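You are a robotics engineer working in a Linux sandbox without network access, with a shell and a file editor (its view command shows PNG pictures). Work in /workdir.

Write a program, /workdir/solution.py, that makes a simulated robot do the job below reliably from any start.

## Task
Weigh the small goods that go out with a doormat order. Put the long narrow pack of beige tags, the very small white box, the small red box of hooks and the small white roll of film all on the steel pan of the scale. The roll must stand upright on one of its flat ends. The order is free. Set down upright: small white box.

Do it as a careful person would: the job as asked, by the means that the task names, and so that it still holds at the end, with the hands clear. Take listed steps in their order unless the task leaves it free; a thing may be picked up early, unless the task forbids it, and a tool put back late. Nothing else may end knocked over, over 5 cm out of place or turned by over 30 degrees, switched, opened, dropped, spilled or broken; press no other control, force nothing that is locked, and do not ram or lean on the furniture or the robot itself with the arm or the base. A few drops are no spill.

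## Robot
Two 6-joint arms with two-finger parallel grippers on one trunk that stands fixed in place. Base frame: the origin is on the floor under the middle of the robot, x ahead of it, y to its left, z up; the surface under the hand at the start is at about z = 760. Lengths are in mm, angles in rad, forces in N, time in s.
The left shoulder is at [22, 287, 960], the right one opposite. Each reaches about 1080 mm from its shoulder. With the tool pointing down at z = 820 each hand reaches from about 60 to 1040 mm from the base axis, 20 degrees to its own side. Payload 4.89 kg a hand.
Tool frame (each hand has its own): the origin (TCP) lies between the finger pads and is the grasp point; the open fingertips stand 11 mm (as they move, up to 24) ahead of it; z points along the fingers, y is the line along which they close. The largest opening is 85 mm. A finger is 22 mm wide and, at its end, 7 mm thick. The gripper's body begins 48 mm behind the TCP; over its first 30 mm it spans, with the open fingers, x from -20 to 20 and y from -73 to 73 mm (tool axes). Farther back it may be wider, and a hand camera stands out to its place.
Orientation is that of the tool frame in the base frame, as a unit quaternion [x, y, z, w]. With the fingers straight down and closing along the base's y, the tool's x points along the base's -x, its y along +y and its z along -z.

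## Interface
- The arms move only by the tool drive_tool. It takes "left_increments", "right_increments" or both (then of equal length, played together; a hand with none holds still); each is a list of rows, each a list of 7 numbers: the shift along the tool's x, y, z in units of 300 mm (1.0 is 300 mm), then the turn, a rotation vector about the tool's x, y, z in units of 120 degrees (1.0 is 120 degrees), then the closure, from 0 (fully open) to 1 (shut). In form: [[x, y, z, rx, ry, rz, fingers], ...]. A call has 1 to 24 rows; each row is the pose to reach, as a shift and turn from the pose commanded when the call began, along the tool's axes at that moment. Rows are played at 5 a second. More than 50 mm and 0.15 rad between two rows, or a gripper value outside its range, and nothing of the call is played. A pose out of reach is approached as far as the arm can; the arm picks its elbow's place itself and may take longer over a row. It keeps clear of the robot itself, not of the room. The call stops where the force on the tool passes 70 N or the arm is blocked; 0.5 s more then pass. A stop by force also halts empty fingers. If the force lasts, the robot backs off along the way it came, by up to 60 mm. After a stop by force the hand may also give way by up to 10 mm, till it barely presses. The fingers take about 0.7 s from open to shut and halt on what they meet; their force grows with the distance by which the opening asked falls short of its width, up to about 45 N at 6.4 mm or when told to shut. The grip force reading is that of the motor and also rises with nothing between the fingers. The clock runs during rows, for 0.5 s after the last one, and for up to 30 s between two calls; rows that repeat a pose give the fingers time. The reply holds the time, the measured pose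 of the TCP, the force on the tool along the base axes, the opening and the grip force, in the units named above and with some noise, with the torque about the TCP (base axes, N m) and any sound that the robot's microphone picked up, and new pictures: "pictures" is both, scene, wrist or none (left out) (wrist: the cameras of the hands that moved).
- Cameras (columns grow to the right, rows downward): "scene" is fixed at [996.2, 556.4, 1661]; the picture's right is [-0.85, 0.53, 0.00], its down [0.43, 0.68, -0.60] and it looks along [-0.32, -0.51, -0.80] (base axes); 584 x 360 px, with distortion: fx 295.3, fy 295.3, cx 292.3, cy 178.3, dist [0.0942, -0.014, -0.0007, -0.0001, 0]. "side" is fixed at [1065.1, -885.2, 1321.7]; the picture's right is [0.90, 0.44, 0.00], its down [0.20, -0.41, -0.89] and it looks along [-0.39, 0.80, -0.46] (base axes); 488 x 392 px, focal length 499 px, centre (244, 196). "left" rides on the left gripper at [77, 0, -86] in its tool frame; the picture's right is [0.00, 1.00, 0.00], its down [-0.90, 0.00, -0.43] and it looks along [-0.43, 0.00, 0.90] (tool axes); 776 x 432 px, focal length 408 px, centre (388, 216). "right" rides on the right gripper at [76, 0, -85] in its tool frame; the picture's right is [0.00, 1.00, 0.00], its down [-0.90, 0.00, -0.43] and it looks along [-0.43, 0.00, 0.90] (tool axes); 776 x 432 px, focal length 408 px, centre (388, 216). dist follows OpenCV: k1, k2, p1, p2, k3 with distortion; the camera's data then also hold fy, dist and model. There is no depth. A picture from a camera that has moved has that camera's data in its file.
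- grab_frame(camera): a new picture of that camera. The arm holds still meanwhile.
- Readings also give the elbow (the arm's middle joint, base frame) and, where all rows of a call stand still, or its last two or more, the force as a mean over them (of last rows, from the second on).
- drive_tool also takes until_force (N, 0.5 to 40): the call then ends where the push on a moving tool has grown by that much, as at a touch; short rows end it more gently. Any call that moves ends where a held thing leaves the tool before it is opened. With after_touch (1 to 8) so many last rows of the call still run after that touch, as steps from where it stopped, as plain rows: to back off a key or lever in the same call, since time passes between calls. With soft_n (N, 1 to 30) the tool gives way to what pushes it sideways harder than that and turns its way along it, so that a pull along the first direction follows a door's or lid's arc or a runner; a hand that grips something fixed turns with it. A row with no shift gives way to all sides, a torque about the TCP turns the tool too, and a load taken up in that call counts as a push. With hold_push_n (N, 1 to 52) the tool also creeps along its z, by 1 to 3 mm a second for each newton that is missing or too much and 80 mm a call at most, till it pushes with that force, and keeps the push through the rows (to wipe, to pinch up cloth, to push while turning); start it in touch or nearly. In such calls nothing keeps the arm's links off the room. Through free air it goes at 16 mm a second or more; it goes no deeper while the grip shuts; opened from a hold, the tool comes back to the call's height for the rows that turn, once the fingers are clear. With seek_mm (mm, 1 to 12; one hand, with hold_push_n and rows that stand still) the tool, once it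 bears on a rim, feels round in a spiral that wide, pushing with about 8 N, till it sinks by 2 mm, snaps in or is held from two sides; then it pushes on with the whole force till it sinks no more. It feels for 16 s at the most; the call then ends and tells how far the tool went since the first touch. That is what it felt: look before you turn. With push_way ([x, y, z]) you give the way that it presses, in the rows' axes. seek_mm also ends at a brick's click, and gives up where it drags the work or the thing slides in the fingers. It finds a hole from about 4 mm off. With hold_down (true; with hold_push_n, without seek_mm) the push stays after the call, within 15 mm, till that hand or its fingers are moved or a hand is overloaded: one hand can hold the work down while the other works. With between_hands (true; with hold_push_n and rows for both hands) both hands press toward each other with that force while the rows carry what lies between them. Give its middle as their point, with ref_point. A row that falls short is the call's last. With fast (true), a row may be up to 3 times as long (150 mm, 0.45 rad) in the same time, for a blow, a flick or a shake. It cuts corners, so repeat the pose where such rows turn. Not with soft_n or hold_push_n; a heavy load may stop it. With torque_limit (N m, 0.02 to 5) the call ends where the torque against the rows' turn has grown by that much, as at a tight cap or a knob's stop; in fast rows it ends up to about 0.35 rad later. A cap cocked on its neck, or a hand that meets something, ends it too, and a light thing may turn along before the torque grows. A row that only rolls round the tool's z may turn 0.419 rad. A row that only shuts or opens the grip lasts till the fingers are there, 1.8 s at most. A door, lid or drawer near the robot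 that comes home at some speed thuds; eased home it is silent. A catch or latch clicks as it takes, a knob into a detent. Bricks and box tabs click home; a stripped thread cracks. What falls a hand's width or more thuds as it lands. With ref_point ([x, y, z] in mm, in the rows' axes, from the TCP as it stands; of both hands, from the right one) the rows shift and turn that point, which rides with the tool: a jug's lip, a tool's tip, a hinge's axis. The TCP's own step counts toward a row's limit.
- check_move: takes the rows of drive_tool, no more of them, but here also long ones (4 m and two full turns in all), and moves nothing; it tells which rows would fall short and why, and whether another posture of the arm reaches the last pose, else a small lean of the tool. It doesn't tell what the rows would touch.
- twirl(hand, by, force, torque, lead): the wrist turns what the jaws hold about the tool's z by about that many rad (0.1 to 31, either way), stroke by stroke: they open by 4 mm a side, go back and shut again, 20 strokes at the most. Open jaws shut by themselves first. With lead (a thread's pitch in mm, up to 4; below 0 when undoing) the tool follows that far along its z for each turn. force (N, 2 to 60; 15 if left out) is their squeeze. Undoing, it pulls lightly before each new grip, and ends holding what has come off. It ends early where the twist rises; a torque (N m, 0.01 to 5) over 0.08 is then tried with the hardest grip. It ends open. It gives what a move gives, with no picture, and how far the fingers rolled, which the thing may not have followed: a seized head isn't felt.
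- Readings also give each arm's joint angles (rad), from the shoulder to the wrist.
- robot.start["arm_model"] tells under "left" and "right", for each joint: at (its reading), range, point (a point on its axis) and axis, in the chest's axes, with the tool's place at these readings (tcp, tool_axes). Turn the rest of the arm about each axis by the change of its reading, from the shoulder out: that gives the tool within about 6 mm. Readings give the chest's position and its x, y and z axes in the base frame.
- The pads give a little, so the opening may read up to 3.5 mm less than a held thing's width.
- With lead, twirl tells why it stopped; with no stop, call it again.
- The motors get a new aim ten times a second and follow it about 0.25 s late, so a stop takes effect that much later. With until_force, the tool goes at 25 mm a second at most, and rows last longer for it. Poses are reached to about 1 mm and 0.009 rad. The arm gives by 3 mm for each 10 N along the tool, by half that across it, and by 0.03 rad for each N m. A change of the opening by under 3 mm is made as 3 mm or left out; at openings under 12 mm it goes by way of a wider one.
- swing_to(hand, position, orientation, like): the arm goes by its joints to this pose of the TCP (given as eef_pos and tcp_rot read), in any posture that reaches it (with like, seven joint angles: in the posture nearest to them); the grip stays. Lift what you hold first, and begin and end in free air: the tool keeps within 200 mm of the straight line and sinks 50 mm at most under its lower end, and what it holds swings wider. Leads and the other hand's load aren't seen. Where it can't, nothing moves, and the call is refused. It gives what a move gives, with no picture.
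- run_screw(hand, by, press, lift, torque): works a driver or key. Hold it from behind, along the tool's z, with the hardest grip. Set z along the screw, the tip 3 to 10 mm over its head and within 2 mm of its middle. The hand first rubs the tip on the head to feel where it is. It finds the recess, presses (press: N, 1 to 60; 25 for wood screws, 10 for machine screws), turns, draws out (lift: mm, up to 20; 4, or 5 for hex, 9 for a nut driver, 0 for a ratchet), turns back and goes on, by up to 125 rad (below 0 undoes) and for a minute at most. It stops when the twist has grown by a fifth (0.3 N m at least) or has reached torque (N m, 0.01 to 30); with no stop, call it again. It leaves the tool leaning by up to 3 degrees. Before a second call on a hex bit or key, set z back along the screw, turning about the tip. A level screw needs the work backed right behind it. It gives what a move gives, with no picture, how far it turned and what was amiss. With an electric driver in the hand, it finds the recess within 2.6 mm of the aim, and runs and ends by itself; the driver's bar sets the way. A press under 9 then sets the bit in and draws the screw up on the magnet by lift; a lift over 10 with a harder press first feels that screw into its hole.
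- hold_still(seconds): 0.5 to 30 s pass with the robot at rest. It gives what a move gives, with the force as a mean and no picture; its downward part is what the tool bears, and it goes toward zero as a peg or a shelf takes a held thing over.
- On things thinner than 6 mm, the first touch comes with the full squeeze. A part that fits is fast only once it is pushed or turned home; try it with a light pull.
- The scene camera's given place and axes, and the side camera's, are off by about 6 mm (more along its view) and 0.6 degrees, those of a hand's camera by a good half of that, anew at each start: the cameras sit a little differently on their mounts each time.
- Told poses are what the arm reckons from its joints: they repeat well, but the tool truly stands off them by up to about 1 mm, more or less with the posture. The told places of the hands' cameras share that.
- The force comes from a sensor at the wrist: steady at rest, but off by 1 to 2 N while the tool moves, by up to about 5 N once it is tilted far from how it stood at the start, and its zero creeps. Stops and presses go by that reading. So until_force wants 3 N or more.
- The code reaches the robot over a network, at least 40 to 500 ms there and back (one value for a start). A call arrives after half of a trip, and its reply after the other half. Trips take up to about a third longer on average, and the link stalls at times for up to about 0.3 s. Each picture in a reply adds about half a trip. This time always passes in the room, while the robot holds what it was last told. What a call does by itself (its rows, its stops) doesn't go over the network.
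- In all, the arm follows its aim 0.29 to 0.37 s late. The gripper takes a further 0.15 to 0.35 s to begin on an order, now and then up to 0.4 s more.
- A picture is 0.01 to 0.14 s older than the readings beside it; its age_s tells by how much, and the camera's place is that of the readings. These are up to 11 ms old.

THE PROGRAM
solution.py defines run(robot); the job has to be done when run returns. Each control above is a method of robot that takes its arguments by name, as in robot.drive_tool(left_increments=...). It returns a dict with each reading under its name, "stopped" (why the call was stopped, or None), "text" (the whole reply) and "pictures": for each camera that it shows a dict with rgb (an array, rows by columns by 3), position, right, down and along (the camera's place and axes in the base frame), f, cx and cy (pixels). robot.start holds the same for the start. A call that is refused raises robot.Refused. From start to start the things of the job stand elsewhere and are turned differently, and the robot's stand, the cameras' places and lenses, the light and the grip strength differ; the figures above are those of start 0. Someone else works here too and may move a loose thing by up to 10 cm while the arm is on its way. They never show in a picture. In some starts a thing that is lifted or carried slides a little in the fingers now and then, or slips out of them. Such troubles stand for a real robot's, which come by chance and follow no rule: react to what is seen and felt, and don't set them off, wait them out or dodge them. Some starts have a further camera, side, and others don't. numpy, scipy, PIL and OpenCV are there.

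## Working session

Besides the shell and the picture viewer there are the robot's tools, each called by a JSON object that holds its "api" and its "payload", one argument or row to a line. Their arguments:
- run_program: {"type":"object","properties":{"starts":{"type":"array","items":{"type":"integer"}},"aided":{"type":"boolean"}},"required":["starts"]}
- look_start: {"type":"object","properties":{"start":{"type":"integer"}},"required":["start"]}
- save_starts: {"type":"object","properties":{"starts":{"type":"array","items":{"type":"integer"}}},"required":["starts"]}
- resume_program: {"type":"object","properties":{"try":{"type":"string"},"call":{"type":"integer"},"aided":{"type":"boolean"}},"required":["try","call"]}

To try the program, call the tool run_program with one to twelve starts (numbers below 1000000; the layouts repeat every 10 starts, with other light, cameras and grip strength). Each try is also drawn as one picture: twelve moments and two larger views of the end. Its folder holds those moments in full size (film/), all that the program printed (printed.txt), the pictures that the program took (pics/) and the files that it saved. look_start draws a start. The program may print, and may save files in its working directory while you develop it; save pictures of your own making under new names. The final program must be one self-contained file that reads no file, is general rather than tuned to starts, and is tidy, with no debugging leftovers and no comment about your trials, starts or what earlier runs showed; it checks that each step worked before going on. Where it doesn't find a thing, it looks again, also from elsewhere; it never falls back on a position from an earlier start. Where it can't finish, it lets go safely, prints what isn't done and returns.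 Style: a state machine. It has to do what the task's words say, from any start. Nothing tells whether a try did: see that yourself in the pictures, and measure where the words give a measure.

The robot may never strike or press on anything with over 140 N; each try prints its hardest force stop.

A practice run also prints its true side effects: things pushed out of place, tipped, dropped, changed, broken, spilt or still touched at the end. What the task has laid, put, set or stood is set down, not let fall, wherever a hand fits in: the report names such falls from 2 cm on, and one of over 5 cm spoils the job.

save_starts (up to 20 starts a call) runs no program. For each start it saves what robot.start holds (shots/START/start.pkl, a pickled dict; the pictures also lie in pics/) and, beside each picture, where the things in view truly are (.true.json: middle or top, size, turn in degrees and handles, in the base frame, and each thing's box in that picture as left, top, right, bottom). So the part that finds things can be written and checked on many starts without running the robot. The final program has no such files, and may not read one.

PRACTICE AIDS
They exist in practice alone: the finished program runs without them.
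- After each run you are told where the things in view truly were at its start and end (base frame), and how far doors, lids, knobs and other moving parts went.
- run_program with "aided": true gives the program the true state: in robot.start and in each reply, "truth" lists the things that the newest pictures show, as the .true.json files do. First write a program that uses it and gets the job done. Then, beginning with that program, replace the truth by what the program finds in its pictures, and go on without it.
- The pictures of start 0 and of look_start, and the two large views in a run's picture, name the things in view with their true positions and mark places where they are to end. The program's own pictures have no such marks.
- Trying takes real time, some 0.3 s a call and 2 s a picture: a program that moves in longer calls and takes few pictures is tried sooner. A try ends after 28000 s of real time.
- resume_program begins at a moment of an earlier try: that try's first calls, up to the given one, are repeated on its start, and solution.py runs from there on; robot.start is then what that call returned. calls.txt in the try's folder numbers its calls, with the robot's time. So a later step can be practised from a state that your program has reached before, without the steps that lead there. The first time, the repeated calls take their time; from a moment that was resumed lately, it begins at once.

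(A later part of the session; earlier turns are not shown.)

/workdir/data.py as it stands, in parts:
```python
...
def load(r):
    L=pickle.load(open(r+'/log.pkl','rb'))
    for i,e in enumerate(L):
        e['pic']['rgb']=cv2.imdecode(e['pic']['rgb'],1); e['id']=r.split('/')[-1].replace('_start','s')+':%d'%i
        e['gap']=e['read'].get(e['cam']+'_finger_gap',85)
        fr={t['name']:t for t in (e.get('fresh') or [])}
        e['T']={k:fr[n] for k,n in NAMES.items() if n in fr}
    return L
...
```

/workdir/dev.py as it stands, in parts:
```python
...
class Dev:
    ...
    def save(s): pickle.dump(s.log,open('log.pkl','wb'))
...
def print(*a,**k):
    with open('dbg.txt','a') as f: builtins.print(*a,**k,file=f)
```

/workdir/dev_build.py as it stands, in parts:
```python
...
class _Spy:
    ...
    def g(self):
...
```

```bash
cd /workdir; ls runs/026_start304/film runs/026_start304/pics | tr '\n' ' '; echo; head -c 1500 runs/026_start304/calls.txt; python - <<'E'
from PIL import Image, ImageDraw
import glob
ims=[]
for n in range(300,310):
    f=sorted(glob.glob(f'runs/026_start{n}/pics/*_right.png'))[-1]
    im=Image.open(f).convert('RGB').crop((130,0,650,400)); ImageDraw.Draw(im).text((4,4),f'{n} {f[-13:]}',fill=(255,0,0)); ims.append(im)
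W=Image.new('RGB',(520*4,400*3),'white')
for i,im in enumerate(ims): W.paste(im,(520*(i%4),400*(i//4)))
W.save('v/end026.png')
print(Image.open('runs/026_start304/film.png').size)
E
```

```text
runs/026_start304/film: 00_0s.png 01_17s.png 02_40s.png 03_97s.png 04_119s.png 05_159s.png 06_187s.png 07_252s.png 08_303s.png 09_359s.png 10_448s.png 11_507s.png  runs/026_start304/pics: 000_left.json 000_left.png 000_right.json 000_right.png 000_scene.json 000_scene.png 000_side.json 000_side.png 004_right.json 004_right.png 007_right.json 007_right.png 009_right.json 009_right.png 013_left.json 013_left.png 016_left.json 016_left.png 018_left.json 018_left.png 021_left.json 021_left.png 023_left.json 023_left.png 027_right.json 027_right.png 030_right.json 030_right.png 032_right.json 032_right.png 035_right.json 035_right.png 038_right.json 038_right.png 054_right.json 054_right.png 057_right.json 057_right.png 060_right.json 060_right.png 071_right.json 071_right.png 074_right.json 074_right.png 076_right.json 076_right.png 080_right.json 080_right.png 086_right.json 086_right.png 097_right.json 097_right.png 100_right.json 100_right.png 102_right.json 102_right.png 107_right.json 107_right.png 121_right.json 121_right.png 125_left.json 125_left.png 128_left.json 128_left.png 138_left.json 138_left.png 140_left.json 140_left.png 144_left.json 144_left.png 158_left.json 158_left.png 161_right.json 161_right.png 164_right.json 164_right.png 174_right.json 174_right.png 176_right.json 176_right.png 180_right.json 180_right.png 193_right.json 193_right.png 197_left.json 197_left.png 200_left.json 200_left.png 211_left.json 211_left.png 214_right.json 214_right.png 218_right.json 218_right.png 230_right.json 230_right.png 232_right.json 232_right.png 
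1 4.0 s drive_tool
2 6.0 s drive_tool
3 6.1 s grab_frame
4 11.2 s drive_tool
5 11.2 s grab_frame
6 13.0 s drive_tool
7 13.1 s grab_frame
8 16.9 s drive_tool
9 21.3 s drive_tool
10 21.3 s grab_frame
11 23.1 s drive_tool
12 23.2 s grab_frame
13 26.1 s drive_tool
14 26.1 s grab_frame
15 28.7 s drive_tool
16 28.8 s grab_frame
17 31.0 s drive_tool
18 31.0 s grab_frame
19 34.2 s drive_tool
20 37.7 s drive_tool
21 37.8 s grab_frame
22 40.1 s drive_tool
23 40.2 s grab_frame
24 43.2 s drive_tool
25 43.2 s grab_frame
26 76.7 s drive_tool
27 76.8 s grab_frame
28 79.4 s drive_tool
29 81.6 s drive_tool
30 81.7 s grab_frame
31 84.6 s drive_tool
32 87.0 s drive_tool
33 89.3 s drive_tool
34 97.2 s drive_tool
35 101.7 s drive_tool
36 103.2 s drive_tool
37 107.3 s drive_tool
38 108.9 s drive_tool
39 111.2 s drive_tool
40 112.7 s drive_tool
41 114.3 s drive_tool
42 114.3 s grab_frame
43 119.2 s drive_tool
44 119.3 s grab_frame
45 122.3 s drive_tool
46 124.4 s drive_tool
47 124.4 s grab_frame
48 126.8 s drive_tool
49 129.5 s drive_tool
50 131.2 s drive_tool
51 135.9 s drive_tool
52 137.6 s drive_tool
53 139.6 s drive_tool
54 141.3 s drive_tool
55 142.9 s drive_tool
56 142.9 s grab_frame
57 148.2 s drive_tool
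58 148.3 s grab_frame
59 153.5 s drive_tool
60 153.6 s grab_frame
61 158.6 s drive_tool
62 162.7 s drive_tool
63 162.7 s grab_frame
64 167.4 s drive_tool
65 171.2 s drive_tool
66 172.7 s drive_tool
67 174.8 s drive_tool
68 174.8 s grab_frame
69 177.6 s drive_tool
70 180.2 s drive_tool
71 181(1280, 1000)
```

View /workdir/v/end026.png

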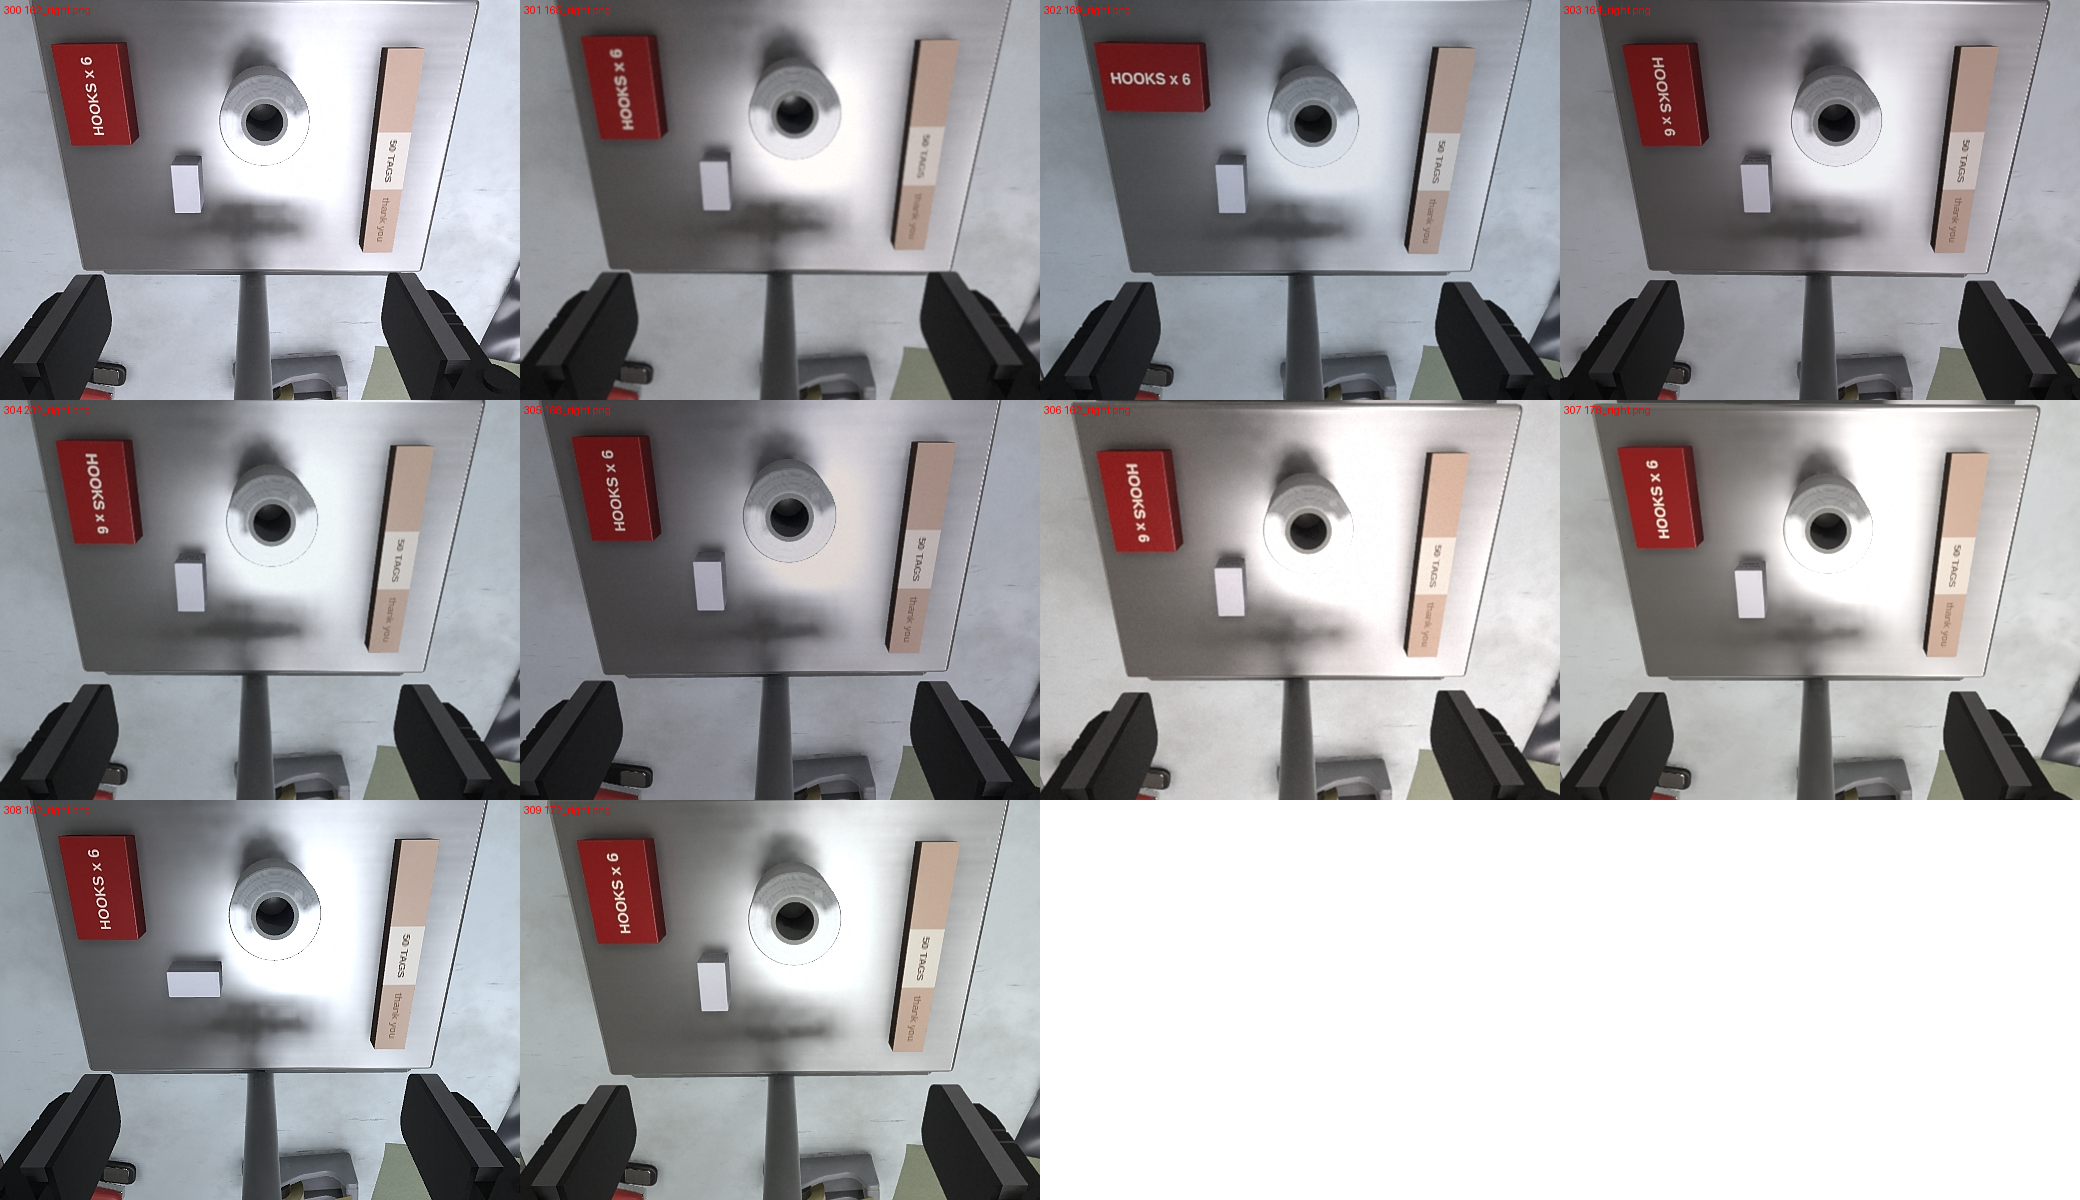

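View /workdir/runs/026_start304/film.png

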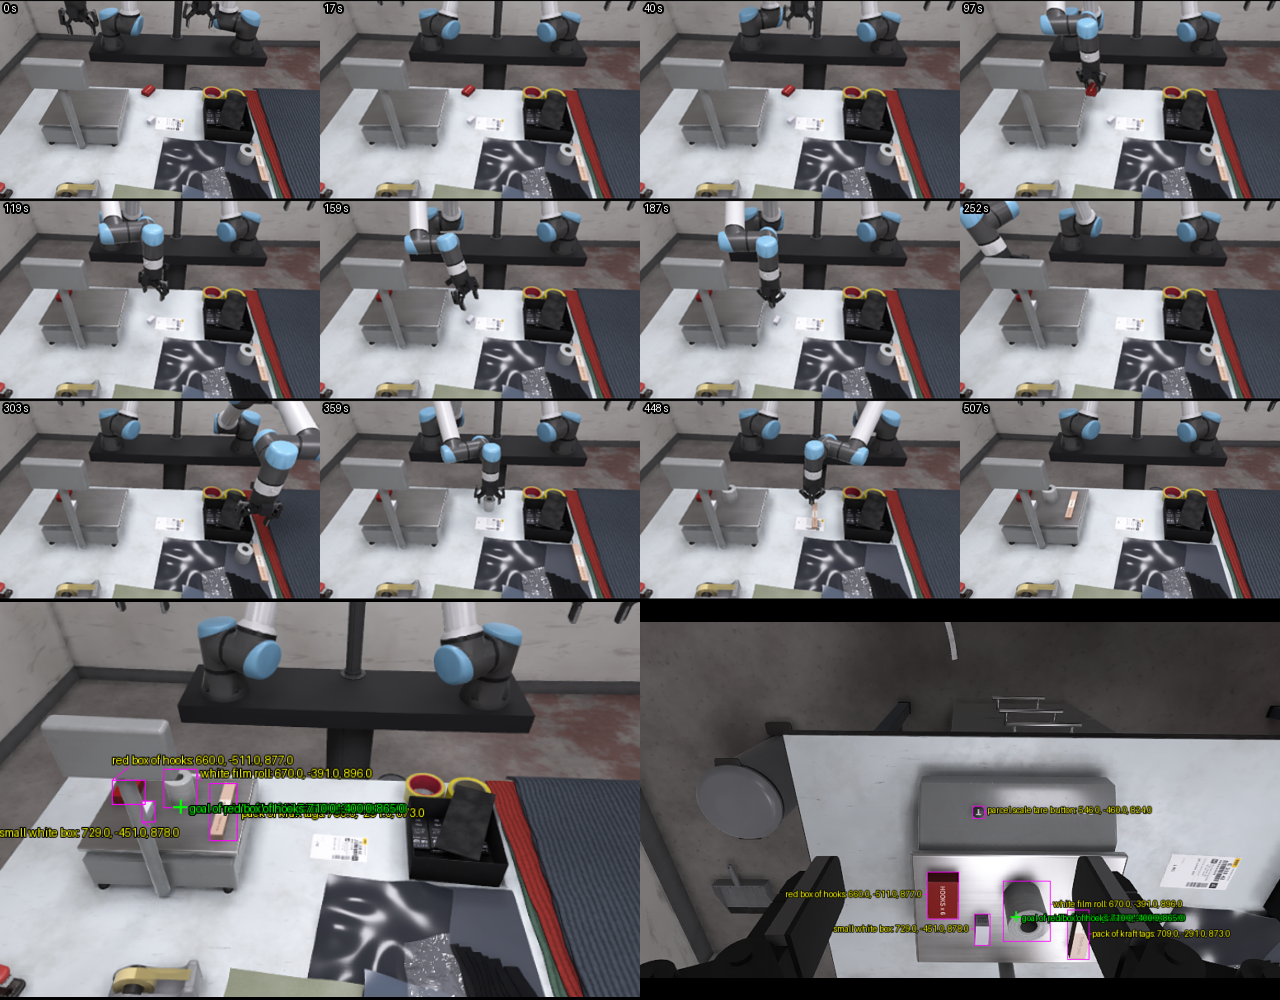

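```bash
cd /workdir; python - <<'E'
from PIL import Image, ImageDraw
import glob,json,re
for n in range(300,310):
    calls=[l.split() for l in open(f'runs/026_start{n}/calls.txt')]
    seq=[];k=0;g=[]
    for c in calls:
        if c[-1]=='drive_tool': k+=1
        else: seq.append(k);k=0;g.append((int(c[0]),c[1]))
    print(n,' '.join(map(str,seq)))
    if n in(302,304,307,309):
        fs=[f for f in sorted(glob.glob(f'runs/026_start{n}/pics/*.png')) if '/000_' not in f]
        assert len(fs)==len(g)
        ims=[]
        for f,(c,t),d in list(zip(fs,g,seq))[11:]:
            j=json.load(open(f[:-3]+'json')); 
            im=Image.open(f).convert('RGB').resize((310,173)); ImageDraw.Draw(im).rectangle((0,0,310,12),fill='black'); ImageDraw.Draw(im).text((2,1),f'#{c} {t}s +{d} {f[-9:-4]} {[round(x) for x in j["position"]]}',fill=(255,255,0)); ims.append(im)
        W=Image.new('RGB',(310*6,173*((len(ims)+5)//6)),'white')
        for i,im in enumerate(ims): W.paste(im,(310*(i%6),173*(i//6)))
        W.save(f'v/seq{n}.png')
E
```

```text
300 2 1 1 2 1 1 1 1 2 1 1 1 2 11 1 2 11 2 2 11 2 2 11 2 2 11 2 2 10 1
301 2 1 1 1 2 1 1 1 1 1 2 1 1 1 2 11 1 2 11 2 2 11 2 2 11 2 2 9 2 2 10 1
302 2 1 1 2 1 1 1 1 2 1 1 1 2 11 1 2 11 2 2 11 2 2 3 3 11 2 2 11 2 2 10 1
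303 2 1 1 2 1 1 1 1 2 1 1 1 4 11 1 2 11 2 2 11 2 2 11 2 2 11 2 2 10 1
304 2 1 1 2 1 1 1 1 2 1 1 1 2 11 1 2 8 1 1 2 4 8 1 1 3 11 2 2 8 1 2 11 2 2 8 1 2 11 2 2 9 2 2 10 1
305 2 1 1 2 1 1 1 1 2 1 1 1 2 11 1 1 3 11 2 2 11 2 2 11 2 2 11 2 2 11 1
306 2 1 1 2 1 1 1 1 2 1 1 1 2 11 1 2 11 2 2 11 2 2 11 2 2 11 2 2 10 1
307 2 1 1 2 1 1 1 1 2 1 1 1 2 11 1 2 11 2 2 11 2 2 8 1 2 11 2 2 11 2 2 10 1
308 2 1 1 2 1 1 1 1 2 1 1 1 2 11 1 2 11 2 2 11 2 2 11 2 2 11 2 2 10 1
309 2 1 1 2 1 1 1 1 2 1 1 1 2 11 1 3 11 2 2 11 2 2 3 3 11 2 2 11 2 2 10 1
```

View /workdir/v/seq304.png

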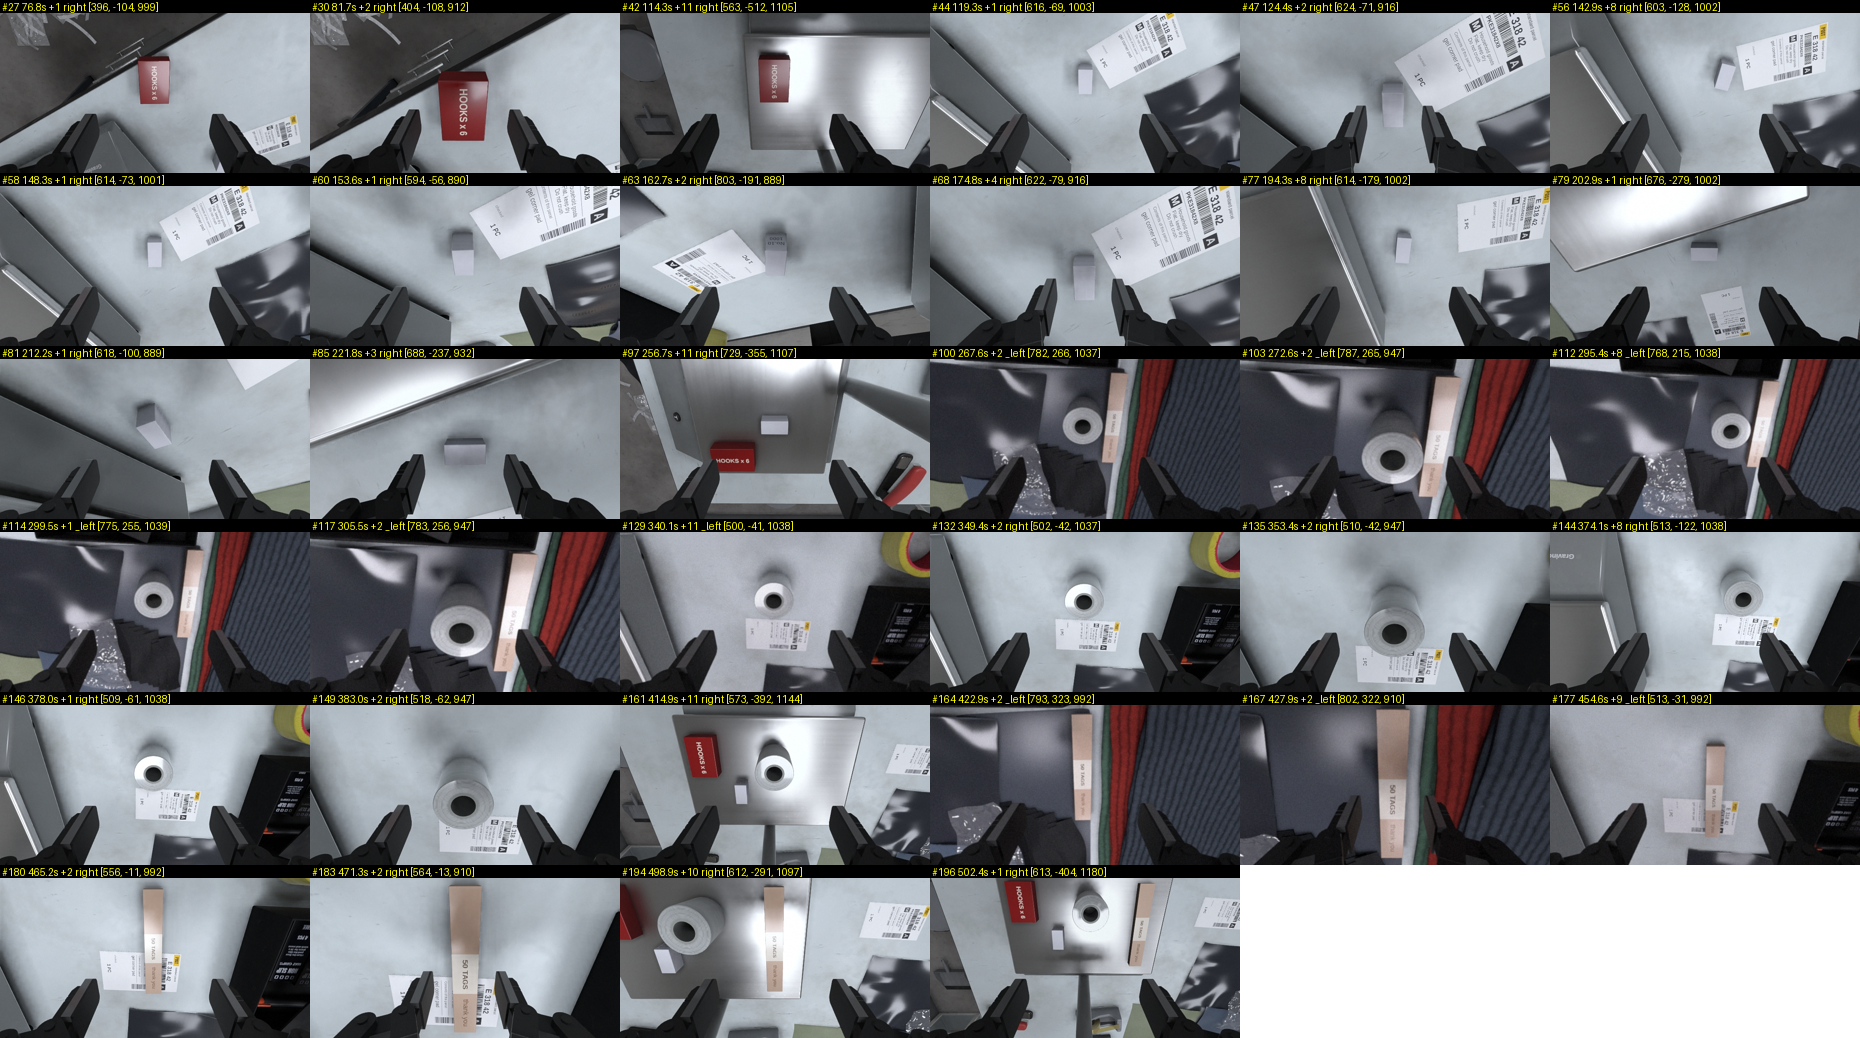

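View /workdir/v/seq307.png

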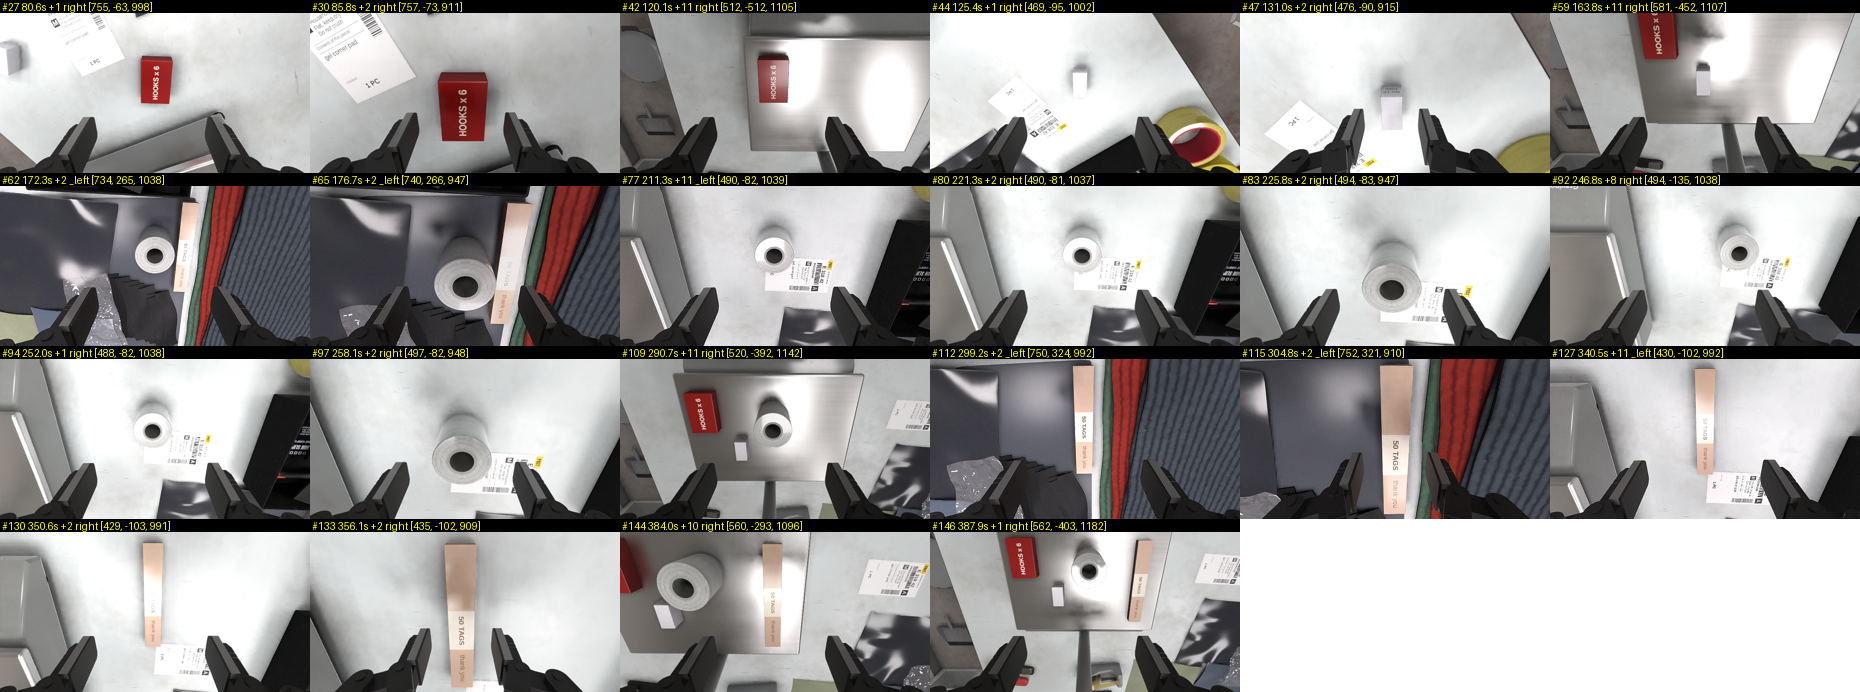

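View /workdir/v/seq302.png

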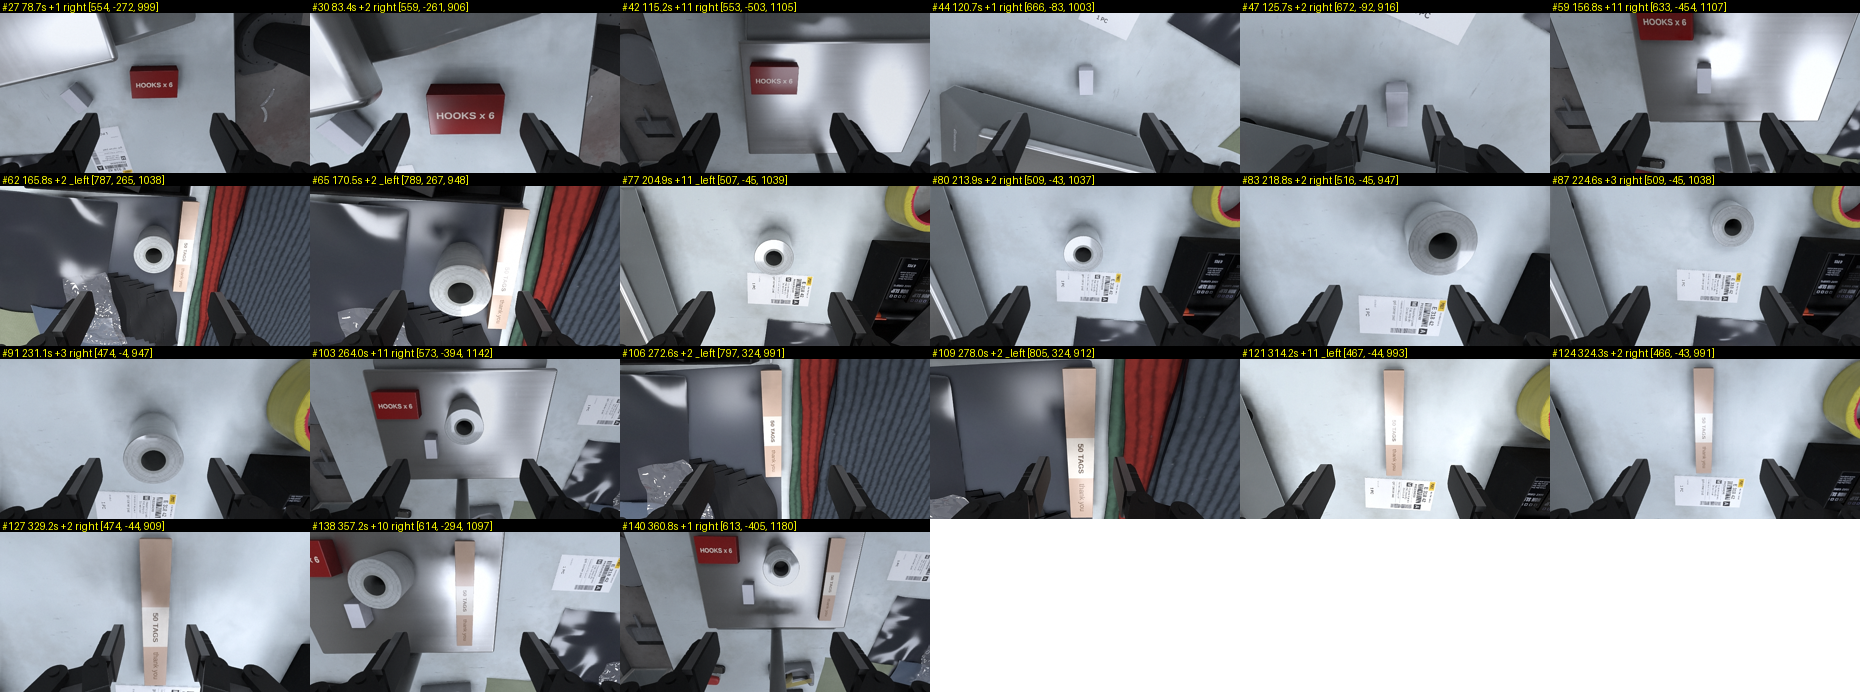

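View /workdir/v/seq309.png

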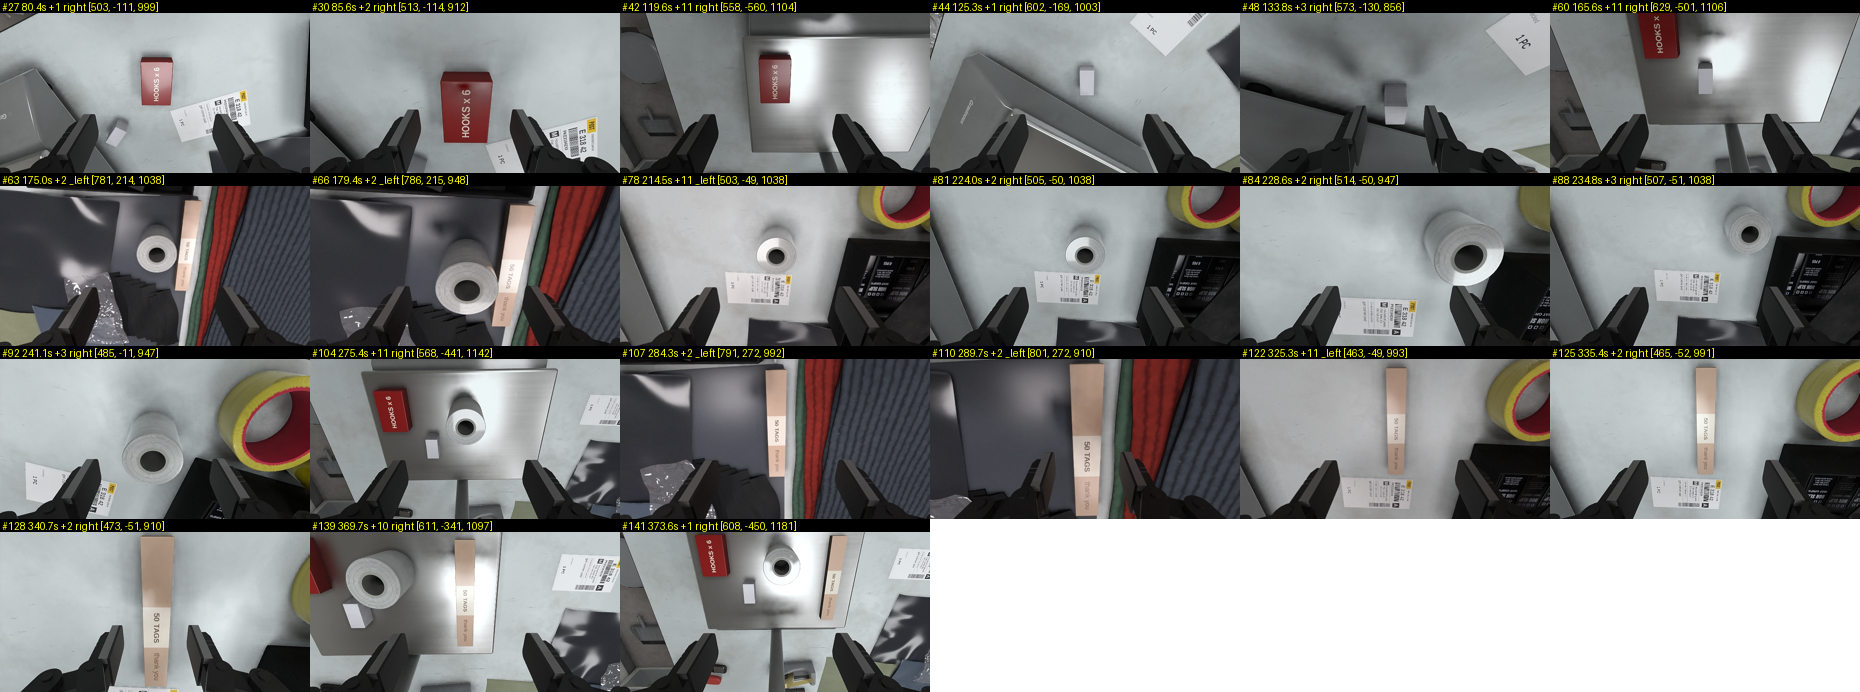

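```bash
cd /workdir; cp solution.py final_v3.py; md5sum final_v3.py; python - <<'E'
for n in (301,304,307):
    calls=[l.split() for l in open(f'runs/026_start{n}/calls.txt')]
    run=[];prev=0
    for c in calls:
        if c[-1]=='drive_tool': run.append((int(c[0]),round(float(c[1])-prev,1)))
        else:
            if len(run) in(8,9): print(n,run)
            run=[]
        prev=float(c[1])
E
cat > solution.py <<'E'
def run(robot):
    s = robot.start
    print(s["stopped"], [(h, s.get(h + "_eef_pos"), s.get(h + "_finger_gap")) for h in ("left", "right")])
E
```

```text
a3bc9d012c9dd0e828816c54bf962261  final_v3.py
301 [(106, 3.1), (107, 2.8), (108, 1.9), (109, 11.3), (110, 4.3), (111, 2.2), (112, 2.3), (113, 1.7), (114, 1.9)]
304 [(48, 2.4), (49, 2.7), (50, 1.7), (51, 4.7), (52, 1.7), (53, 2.0), (54, 1.7), (55, 1.6)]
304 [(69, 2.8), (70, 2.6), (71, 1.7), (72, 5.1), (73, 1.7), (74, 2.0), (75, 1.7), (76, 1.9)]
304 [(104, 2.7), (105, 3.3), (106, 2.3), (107, 7.2), (108, 1.8), (109, 2.1), (110, 1.7), (111, 1.7)]
304 [(136, 2.8), (137, 3.2), (138, 2.2), (139, 5.7), (140, 2.1), (141, 2.0), (142, 1.1), (143, 1.6)]
304 [(168, 2.5), (169, 2.5), (170, 1.5), (171, 9.4), (172, 3.7), (173, 1.7), (174, 2.1), (175, 1.6), (176, 1.7)]
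307 [(84, 2.8), (85, 3.4), (86, 2.4), (87, 4.8), (88, 2.4), (89, 2.1), (90, 1.2), (91, 1.8)]
```

{"api": "resume_program", "payload": {
  "try": "026_start301",
  "call": 110
}}

```text
start 301: the program ran to its end; ended at 317 s after 0 calls; force stops 0; side effects: none; picture: runs/027_start301/film.png
truly, at the start (base frame, mm): white film roll middle [892.0, 198.0, 792.0], turned -176.0 degrees; parcel scale pan top [710.0, -450.0, 865.0], turned -90.0 degrees; pack of kraft tags middle [892.0, 267.0, 769.0], turned -93.0 degrees; small white box middle [756.0, -28.0, 773.0], turned -27.0 degrees; red box of hooks middle [589.0, -213.0, 772.0], turned 135.0 degrees; black divider board middle [672.0, 197.0, 835.0], turned -112.0 degrees; amber parcel tape middle [518.0, 129.0, 782.0], turned -90.0 degrees; yellow parcel tape middle [536.0, 234.0, 784.0], turned -90.0 degrees; mat grip pack middle [661.0, 146.0, 776.0], turned -93.0 degrees; mat grip pack middle [671.0, 190.0, 776.0], turned -93.0 degrees; mat grip pack middle [663.0, 101.0, 776.0], turned -93.0 degrees; black grip box middle [697.0, 167.0, 797.0], turned -93.0 degrees; mat grip pack middle [669.0, 145.0, 768.0], turned -93.0 degrees; mat grip pack middle [670.0, 234.0, 776.0], turned -93.0 degrees; mat grip pack middle [659.0, 101.0, 768.0], turned -93.0 degrees; parcel scale tare button middle [546.0, -510.0, 824.0], slid to -0.0 (shut 0.0, open 2.0)
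truly, at the end (base frame, mm): white film roll middle [667.0, -442.0, 896.0], turned -177.0 degrees; parcel scale pan top [710.0, -450.0, 865.0], turned -90.0 degrees; pack of kraft tags middle [644.0, -89.0, 768.0], turned -81.0 degrees; small white box middle [729.0, -501.0, 878.0], turned -90.0 degrees; red box of hooks middle [659.0, -561.0, 877.0], turned -179.0 degrees; shipping label middle [705.0, -85.0, 761.0], its own corners [[664.0, -148.0, 761.0], [739.0, -152.0, 761.0], [747.0, -22.0, 761.0], [671.0, -18.0, 761.0]], 100% lying open; mat grip pack middle [663.0, 101.0, 776.0], turned -93.0 degrees; mat grip pack middle [659.0, 101.0, 768.0], turned -93.0 degrees; amber parcel tape middle [518.0, 129.0, 782.0], turned -90.0 degrees; mat grip pack middle [661.0, 146.0, 776.0], turned -93.0 degrees; mat grip pack middle [669.0, 145.0, 768.0], turned -93.0 degrees; black grip box middle [697.0, 167.0, 797.0], turned -93.0 degrees; orange crayon marker middle [759.0, 156.0, 774.0], turned 177.0 degrees; mat grip pack middle [671.0, 190.0, 776.0], turned -93.0 degrees; black divider board middle [672.0, 197.0, 835.0], turned -112.0 degrees; parcel scale middle [690.0, -450.0, 970.0], turned -90.0 degrees
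truly, parts that move: parcel scale tare button slides from 0 (shut) to 2 (open) mm: -0 at the start, -0 to -0 on the way, -0 at the end; stapler arm turns from 0 (shut) to 9 (open) degrees: -0 at the start, -0 to -0 on the way, -0 at the end
stopped in row 18 (left hand): the held thing left the tool; the commanded pose is now the measured one [('left', [606.0, -112.1, 820.3], 0.0), ('right', [389.5, -489.9, 1179.2], 85.1)]
```

{"api": "resume_program", "payload": {
  "try": "026_start304",
  "call": 172
}}

```text
start 304: the program ran to its end; ended at 448 s after 0 calls; force stops 0; side effects: none; picture: runs/028_start304/film.png
truly, at the start (base frame, mm): white film roll middle [878.0, 265.0, 792.0], turned -90.0 degrees; parcel scale pan top [710.0, -400.0, 865.0], turned -90.0 degrees; pack of kraft tags middle [892.0, 318.0, 769.0], turned -92.0 degrees; small white box middle [697.0, -123.0, 773.0], turned 55.0 degrees; red box of hooks middle [482.0, -153.0, 772.0], turned -29.0 degrees; parcel scale tare button middle [546.0, -460.0, 824.0], slid to -0.0 (shut 0.0, open 2.0); parcel scale middle [690.0, -400.0, 970.0], turned -90.0 degrees; amber parcel tape middle [518.0, 179.0, 782.0], turned -90.0 degrees; black divider board middle [672.0, 247.0, 835.0], turned -111.0 degrees; yellow parcel tape middle [536.0, 284.0, 784.0], turned -90.0 degrees; mat grip pack middle [663.0, 151.0, 776.0], turned -93.0 degrees; mat grip pack middle [661.0, 196.0, 776.0], turned -93.0 degrees; mat grip pack middle [669.0, 195.0, 768.0], turned -93.0 degrees; mat grip pack middle [671.0, 240.0, 776.0], turned -93.0 degrees; black grip box middle [697.0, 217.0, 797.0], turned -93.0 degrees
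truly, at the end (base frame, mm): white film roll middle [670.0, -391.0, 896.0], turned -96.0 degrees; parcel scale pan top [710.0, -400.0, 865.0], turned -90.0 degrees; pack of kraft tags middle [654.0, -13.0, 768.0], turned -90.0 degrees; small white box middle [729.0, -451.0, 878.0], turned -90.0 degrees; red box of hooks middle [660.0, -511.0, 877.0], turned 0.0 degrees; shipping label middle [705.0, -35.0, 761.0], its own corners [[664.0, -98.0, 761.0], [740.0, -102.0, 761.0], [746.0, 28.0, 761.0], [670.0, 32.0, 761.0]], 100% lying open; mat grip pack middle [663.0, 151.0, 776.0], turned -93.0 degrees; amber parcel tape middle [518.0, 179.0, 782.0], turned -90.0 degrees; mat grip pack middle [661.0, 196.0, 776.0], turned -93.0 degrees; mat grip pack middle [669.0, 195.0, 768.0], turned -93.0 degrees; black grip box middle [697.0, 217.0, 797.0], turned -93.0 degrees; orange crayon marker middle [759.0, 206.0, 774.0], turned 177.0 degrees; mat grip pack middle [671.0, 240.0, 776.0], turned -93.0 degrees; black divider board middle [672.0, 247.0, 835.0], turned -111.0 degrees; mat grip pack middle [669.0, 285.0, 776.0], turned -93.0 degrees; yellow parcel tape middle [536.0, 284.0, 784.0], turned -90.0 degrees
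truly, parts that move: parcel scale tare button slides from 0 (shut) to 2 (open) mm: -0 at the start, -0 to -0 on the way, -0 at the end; stapler arm turns from 0 (shut) to 9 (open) degrees: -0 at the start, -0 to -0 on the way, -0 at the end
stopped in row 16 (left hand): the held thing left the tool; the commanded pose is now the measured one [('left', [610.1, -29.5, 820.6], 0.0), ('right', [389.9, -489.0, 1180.8], 84.8)]
```

{"api": "resume_program", "payload": {
  "try": "026_start307",
  "call": 87
}}

```text
start 307: the program ran to its end; ended at 239 s after 0 calls; force stops 0; side effects: none; picture: runs/029_start307/film.png
truly, at the start (base frame, mm): white film roll middle [828.0, 265.0, 792.0], turned -90.0 degrees; parcel scale pan top [660.0, -400.0, 865.0], turned -90.0 degrees; pack of kraft tags middle [842.0, 317.0, 769.0], turned -93.0 degrees; small white box middle [540.0, -25.0, 773.0], turned -43.0 degrees; red box of hooks middle [718.0, -151.0, 772.0], turned 62.0 degrees; parcel scale middle [640.0, -400.0, 970.0], turned -90.0 degrees; black divider board middle [622.0, 247.0, 835.0], turned -112.0 degrees; amber parcel tape middle [468.0, 179.0, 782.0], turned -90.0 degrees; yellow parcel tape middle [486.0, 284.0, 784.0], turned -90.0 degrees; mat grip pack middle [611.0, 196.0, 776.0], turned -93.0 degrees; mat grip pack middle [613.0, 151.0, 776.0], turned -93.0 degrees; black grip box middle [647.0, 217.0, 797.0], turned -93.0 degrees; mat grip pack middle [621.0, 240.0, 776.0], turned -93.0 degrees; mat grip pack middle [619.0, 195.0, 768.0], turned -93.0 degrees; mat grip pack middle [617.0, 240.0, 768.0], turned -93.0 degrees; mat grip pack middle [620.0, 284.0, 776.0], turned -93.0 degrees
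truly, at the end (base frame, mm): white film roll middle [587.0, -82.0, 791.0], turned -90.0 degrees; parcel scale pan top [660.0, -400.0, 865.0], turned -90.0 degrees; pack of kraft tags middle [842.0, 317.0, 769.0], turned -93.0 degrees; small white box middle [679.0, -452.0, 878.0], turned -90.0 degrees; red box of hooks middle [607.0, -512.0, 877.0], turned -180.0 degrees; shipping label middle [655.0, -35.0, 761.0], its own corners [[614.0, -97.0, 760.0], [689.0, -102.0, 761.0], [697.0, 28.0, 761.0], [621.0, 32.0, 761.0]], 100% lying open; label E 318 42 backing middle [655.0, -35.0, 760.0], its own corners [[614.0, -97.0, 760.0], [689.0, -102.0, 760.0], [697.0, 28.0, 760.0], [621.0, 32.0, 760.0]], 100% lying open; parcel scale middle [640.0, -400.0, 970.0], turned -90.0 degrees; mat grip pack middle [613.0, 151.0, 776.0], turned -93.0 degrees; mat grip pack middle [611.0, 196.0, 776.0], turned -93.0 degrees; mat grip pack middle [619.0, 195.0, 768.0], turned -93.0 degrees; amber parcel tape middle [468.0, 179.0, 782.0], turned -90.0 degrees; black grip box middle [647.0, 217.0, 797.0], turned -93.0 degrees; used dark mailer middle [901.0, 39.0, 765.0], its own corners [[735.0, -60.0, 763.0], [1060.0, -100.0, 760.0], [1050.0, 135.0, 769.0], [760.0, 210.0, 761.0]], 100% lying open; orange crayon marker middle [709.0, 206.0, 774.0], turned 177.0 degrees; mat grip pack middle [621.0, 240.0, 776.0], turned -93.0 degrees
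truly, parts that move: top drawer unit drawer slides from 0 (shut) to 455 (open) mm: 0 at the start, 0 to 0 on the way, 0 at the end; stapler arm turns from 0 (shut) to 9 (open) degrees: -0 at the start, -0 to -0 on the way, -0 at the end
stopped in row 7 (right hand): the held thing left the tool; the commanded pose is now the measured one [('left', [388.9, 489.0, 1180.1], 85.3), ('right', [592.0, -135.5, 846.3], 31.9)]
```

{"api": "resume_program", "payload": {
  "try": "026_start304",
  "call": 51
}}

```text
start 304: the program ran to its end; ended at 136 s after 0 calls; force stops 0; side effects: none; picture: runs/030_start304/film.png
truly, at the start (base frame, mm): white film roll middle [878.0, 265.0, 792.0], turned -90.0 degrees; parcel scale pan top [710.0, -400.0, 865.0], turned -90.0 degrees; pack of kraft tags middle [892.0, 318.0, 769.0], turned -92.0 degrees; small white box middle [697.0, -123.0, 773.0], turned 55.0 degrees; red box of hooks middle [482.0, -153.0, 772.0], turned -29.0 degrees; parcel scale tare button middle [546.0, -460.0, 824.0], slid to -0.0 (shut 0.0, open 2.0); parcel scale middle [690.0, -400.0, 970.0], turned -90.0 degrees; amber parcel tape middle [518.0, 179.0, 782.0], turned -90.0 degrees; black divider board middle [672.0, 247.0, 835.0], turned -111.0 degrees; yellow parcel tape middle [536.0, 284.0, 784.0], turned -90.0 degrees; mat grip pack middle [663.0, 151.0, 776.0], turned -93.0 degrees; mat grip pack middle [661.0, 196.0, 776.0], turned -93.0 degrees; mat grip pack middle [669.0, 195.0, 768.0], turned -93.0 degrees; mat grip pack middle [671.0, 240.0, 776.0], turned -93.0 degrees; black grip box middle [697.0, 217.0, 797.0], turned -93.0 degrees
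truly, at the end (base frame, mm): white film roll middle [878.0, 265.0, 792.0], turned -90.0 degrees; parcel scale pan top [710.0, -400.0, 865.0], turned -90.0 degrees; pack of kraft tags middle [892.0, 318.0, 769.0], turned -92.0 degrees; small white box middle [696.0, -127.0, 773.0], turned 58.0 degrees; red box of hooks middle [660.0, -511.0, 877.0], turned 0.0 degrees; shipping label middle [705.0, -35.0, 761.0], its own corners [[664.0, -98.0, 761.0], [740.0, -102.0, 761.0], [746.0, 28.0, 761.0], [670.0, 32.0, 761.0]], 100% lying open; label E 318 42 backing middle [705.0, -35.0, 760.0], its own corners [[664.0, -98.0, 760.0], [740.0, -102.0, 760.0], [746.0, 28.0, 760.0], [670.0, 32.0, 760.0]], 100% lying open; parcel scale middle [690.0, -400.0, 970.0], turned -90.0 degrees; mat grip pack middle [663.0, 151.0, 776.0], turned -93.0 degrees; used dark mailer middle [951.0, 40.0, 765.0], its own corners [[785.0, -60.0, 763.0], [1110.0, -100.0, 760.0], [1100.0, 135.0, 769.0], [810.0, 210.0, 761.0]], 100% lying open; mat grip pack middle [661.0, 196.0, 776.0], turned -93.0 degrees; mat grip pack middle [669.0, 195.0, 768.0], turned -93.0 degrees; orange crayon marker middle [759.0, 206.0, 774.0], turned 177.0 degrees; black grip box middle [697.0, 217.0, 797.0], turned -93.0 degrees; amber parcel tape middle [518.0, 179.0, 782.0], turned -90.0 degrees; mat grip pack middle [671.0, 240.0, 776.0], turned -93.0 degrees
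truly, parts that move: parcel scale tare button slides from 0 (shut) to 2 (open) mm: -0 at the start, -0 to -0 on the way, -0 at the end; stapler arm turns from 0 (shut) to 9 (open) degrees: -0 at the start, -0 to -0 on the way, -0 at the end
stopped in row 7 (right hand): the held thing left the tool; the commanded pose is now the measured one [('left', [389.6, 488.7, 1180.5], 85.2), ('right', [692.9, -157.2, 827.4], 0.0)]
```

```bash
cd /workdir; cp final_v3.py solution.py; md5sum solution.py runs/026_start3*/solution.py | awk '{print $1}' | sort | uniq -c; python -c "import solution; print(solution.run)"; tail -3 solution.py
```

```text
     11 a3bc9d012c9dd0e828816c54bf962261
<function run at 0x7efbfbae2fc0>

def run(robot):
    Job(robot).run()
```

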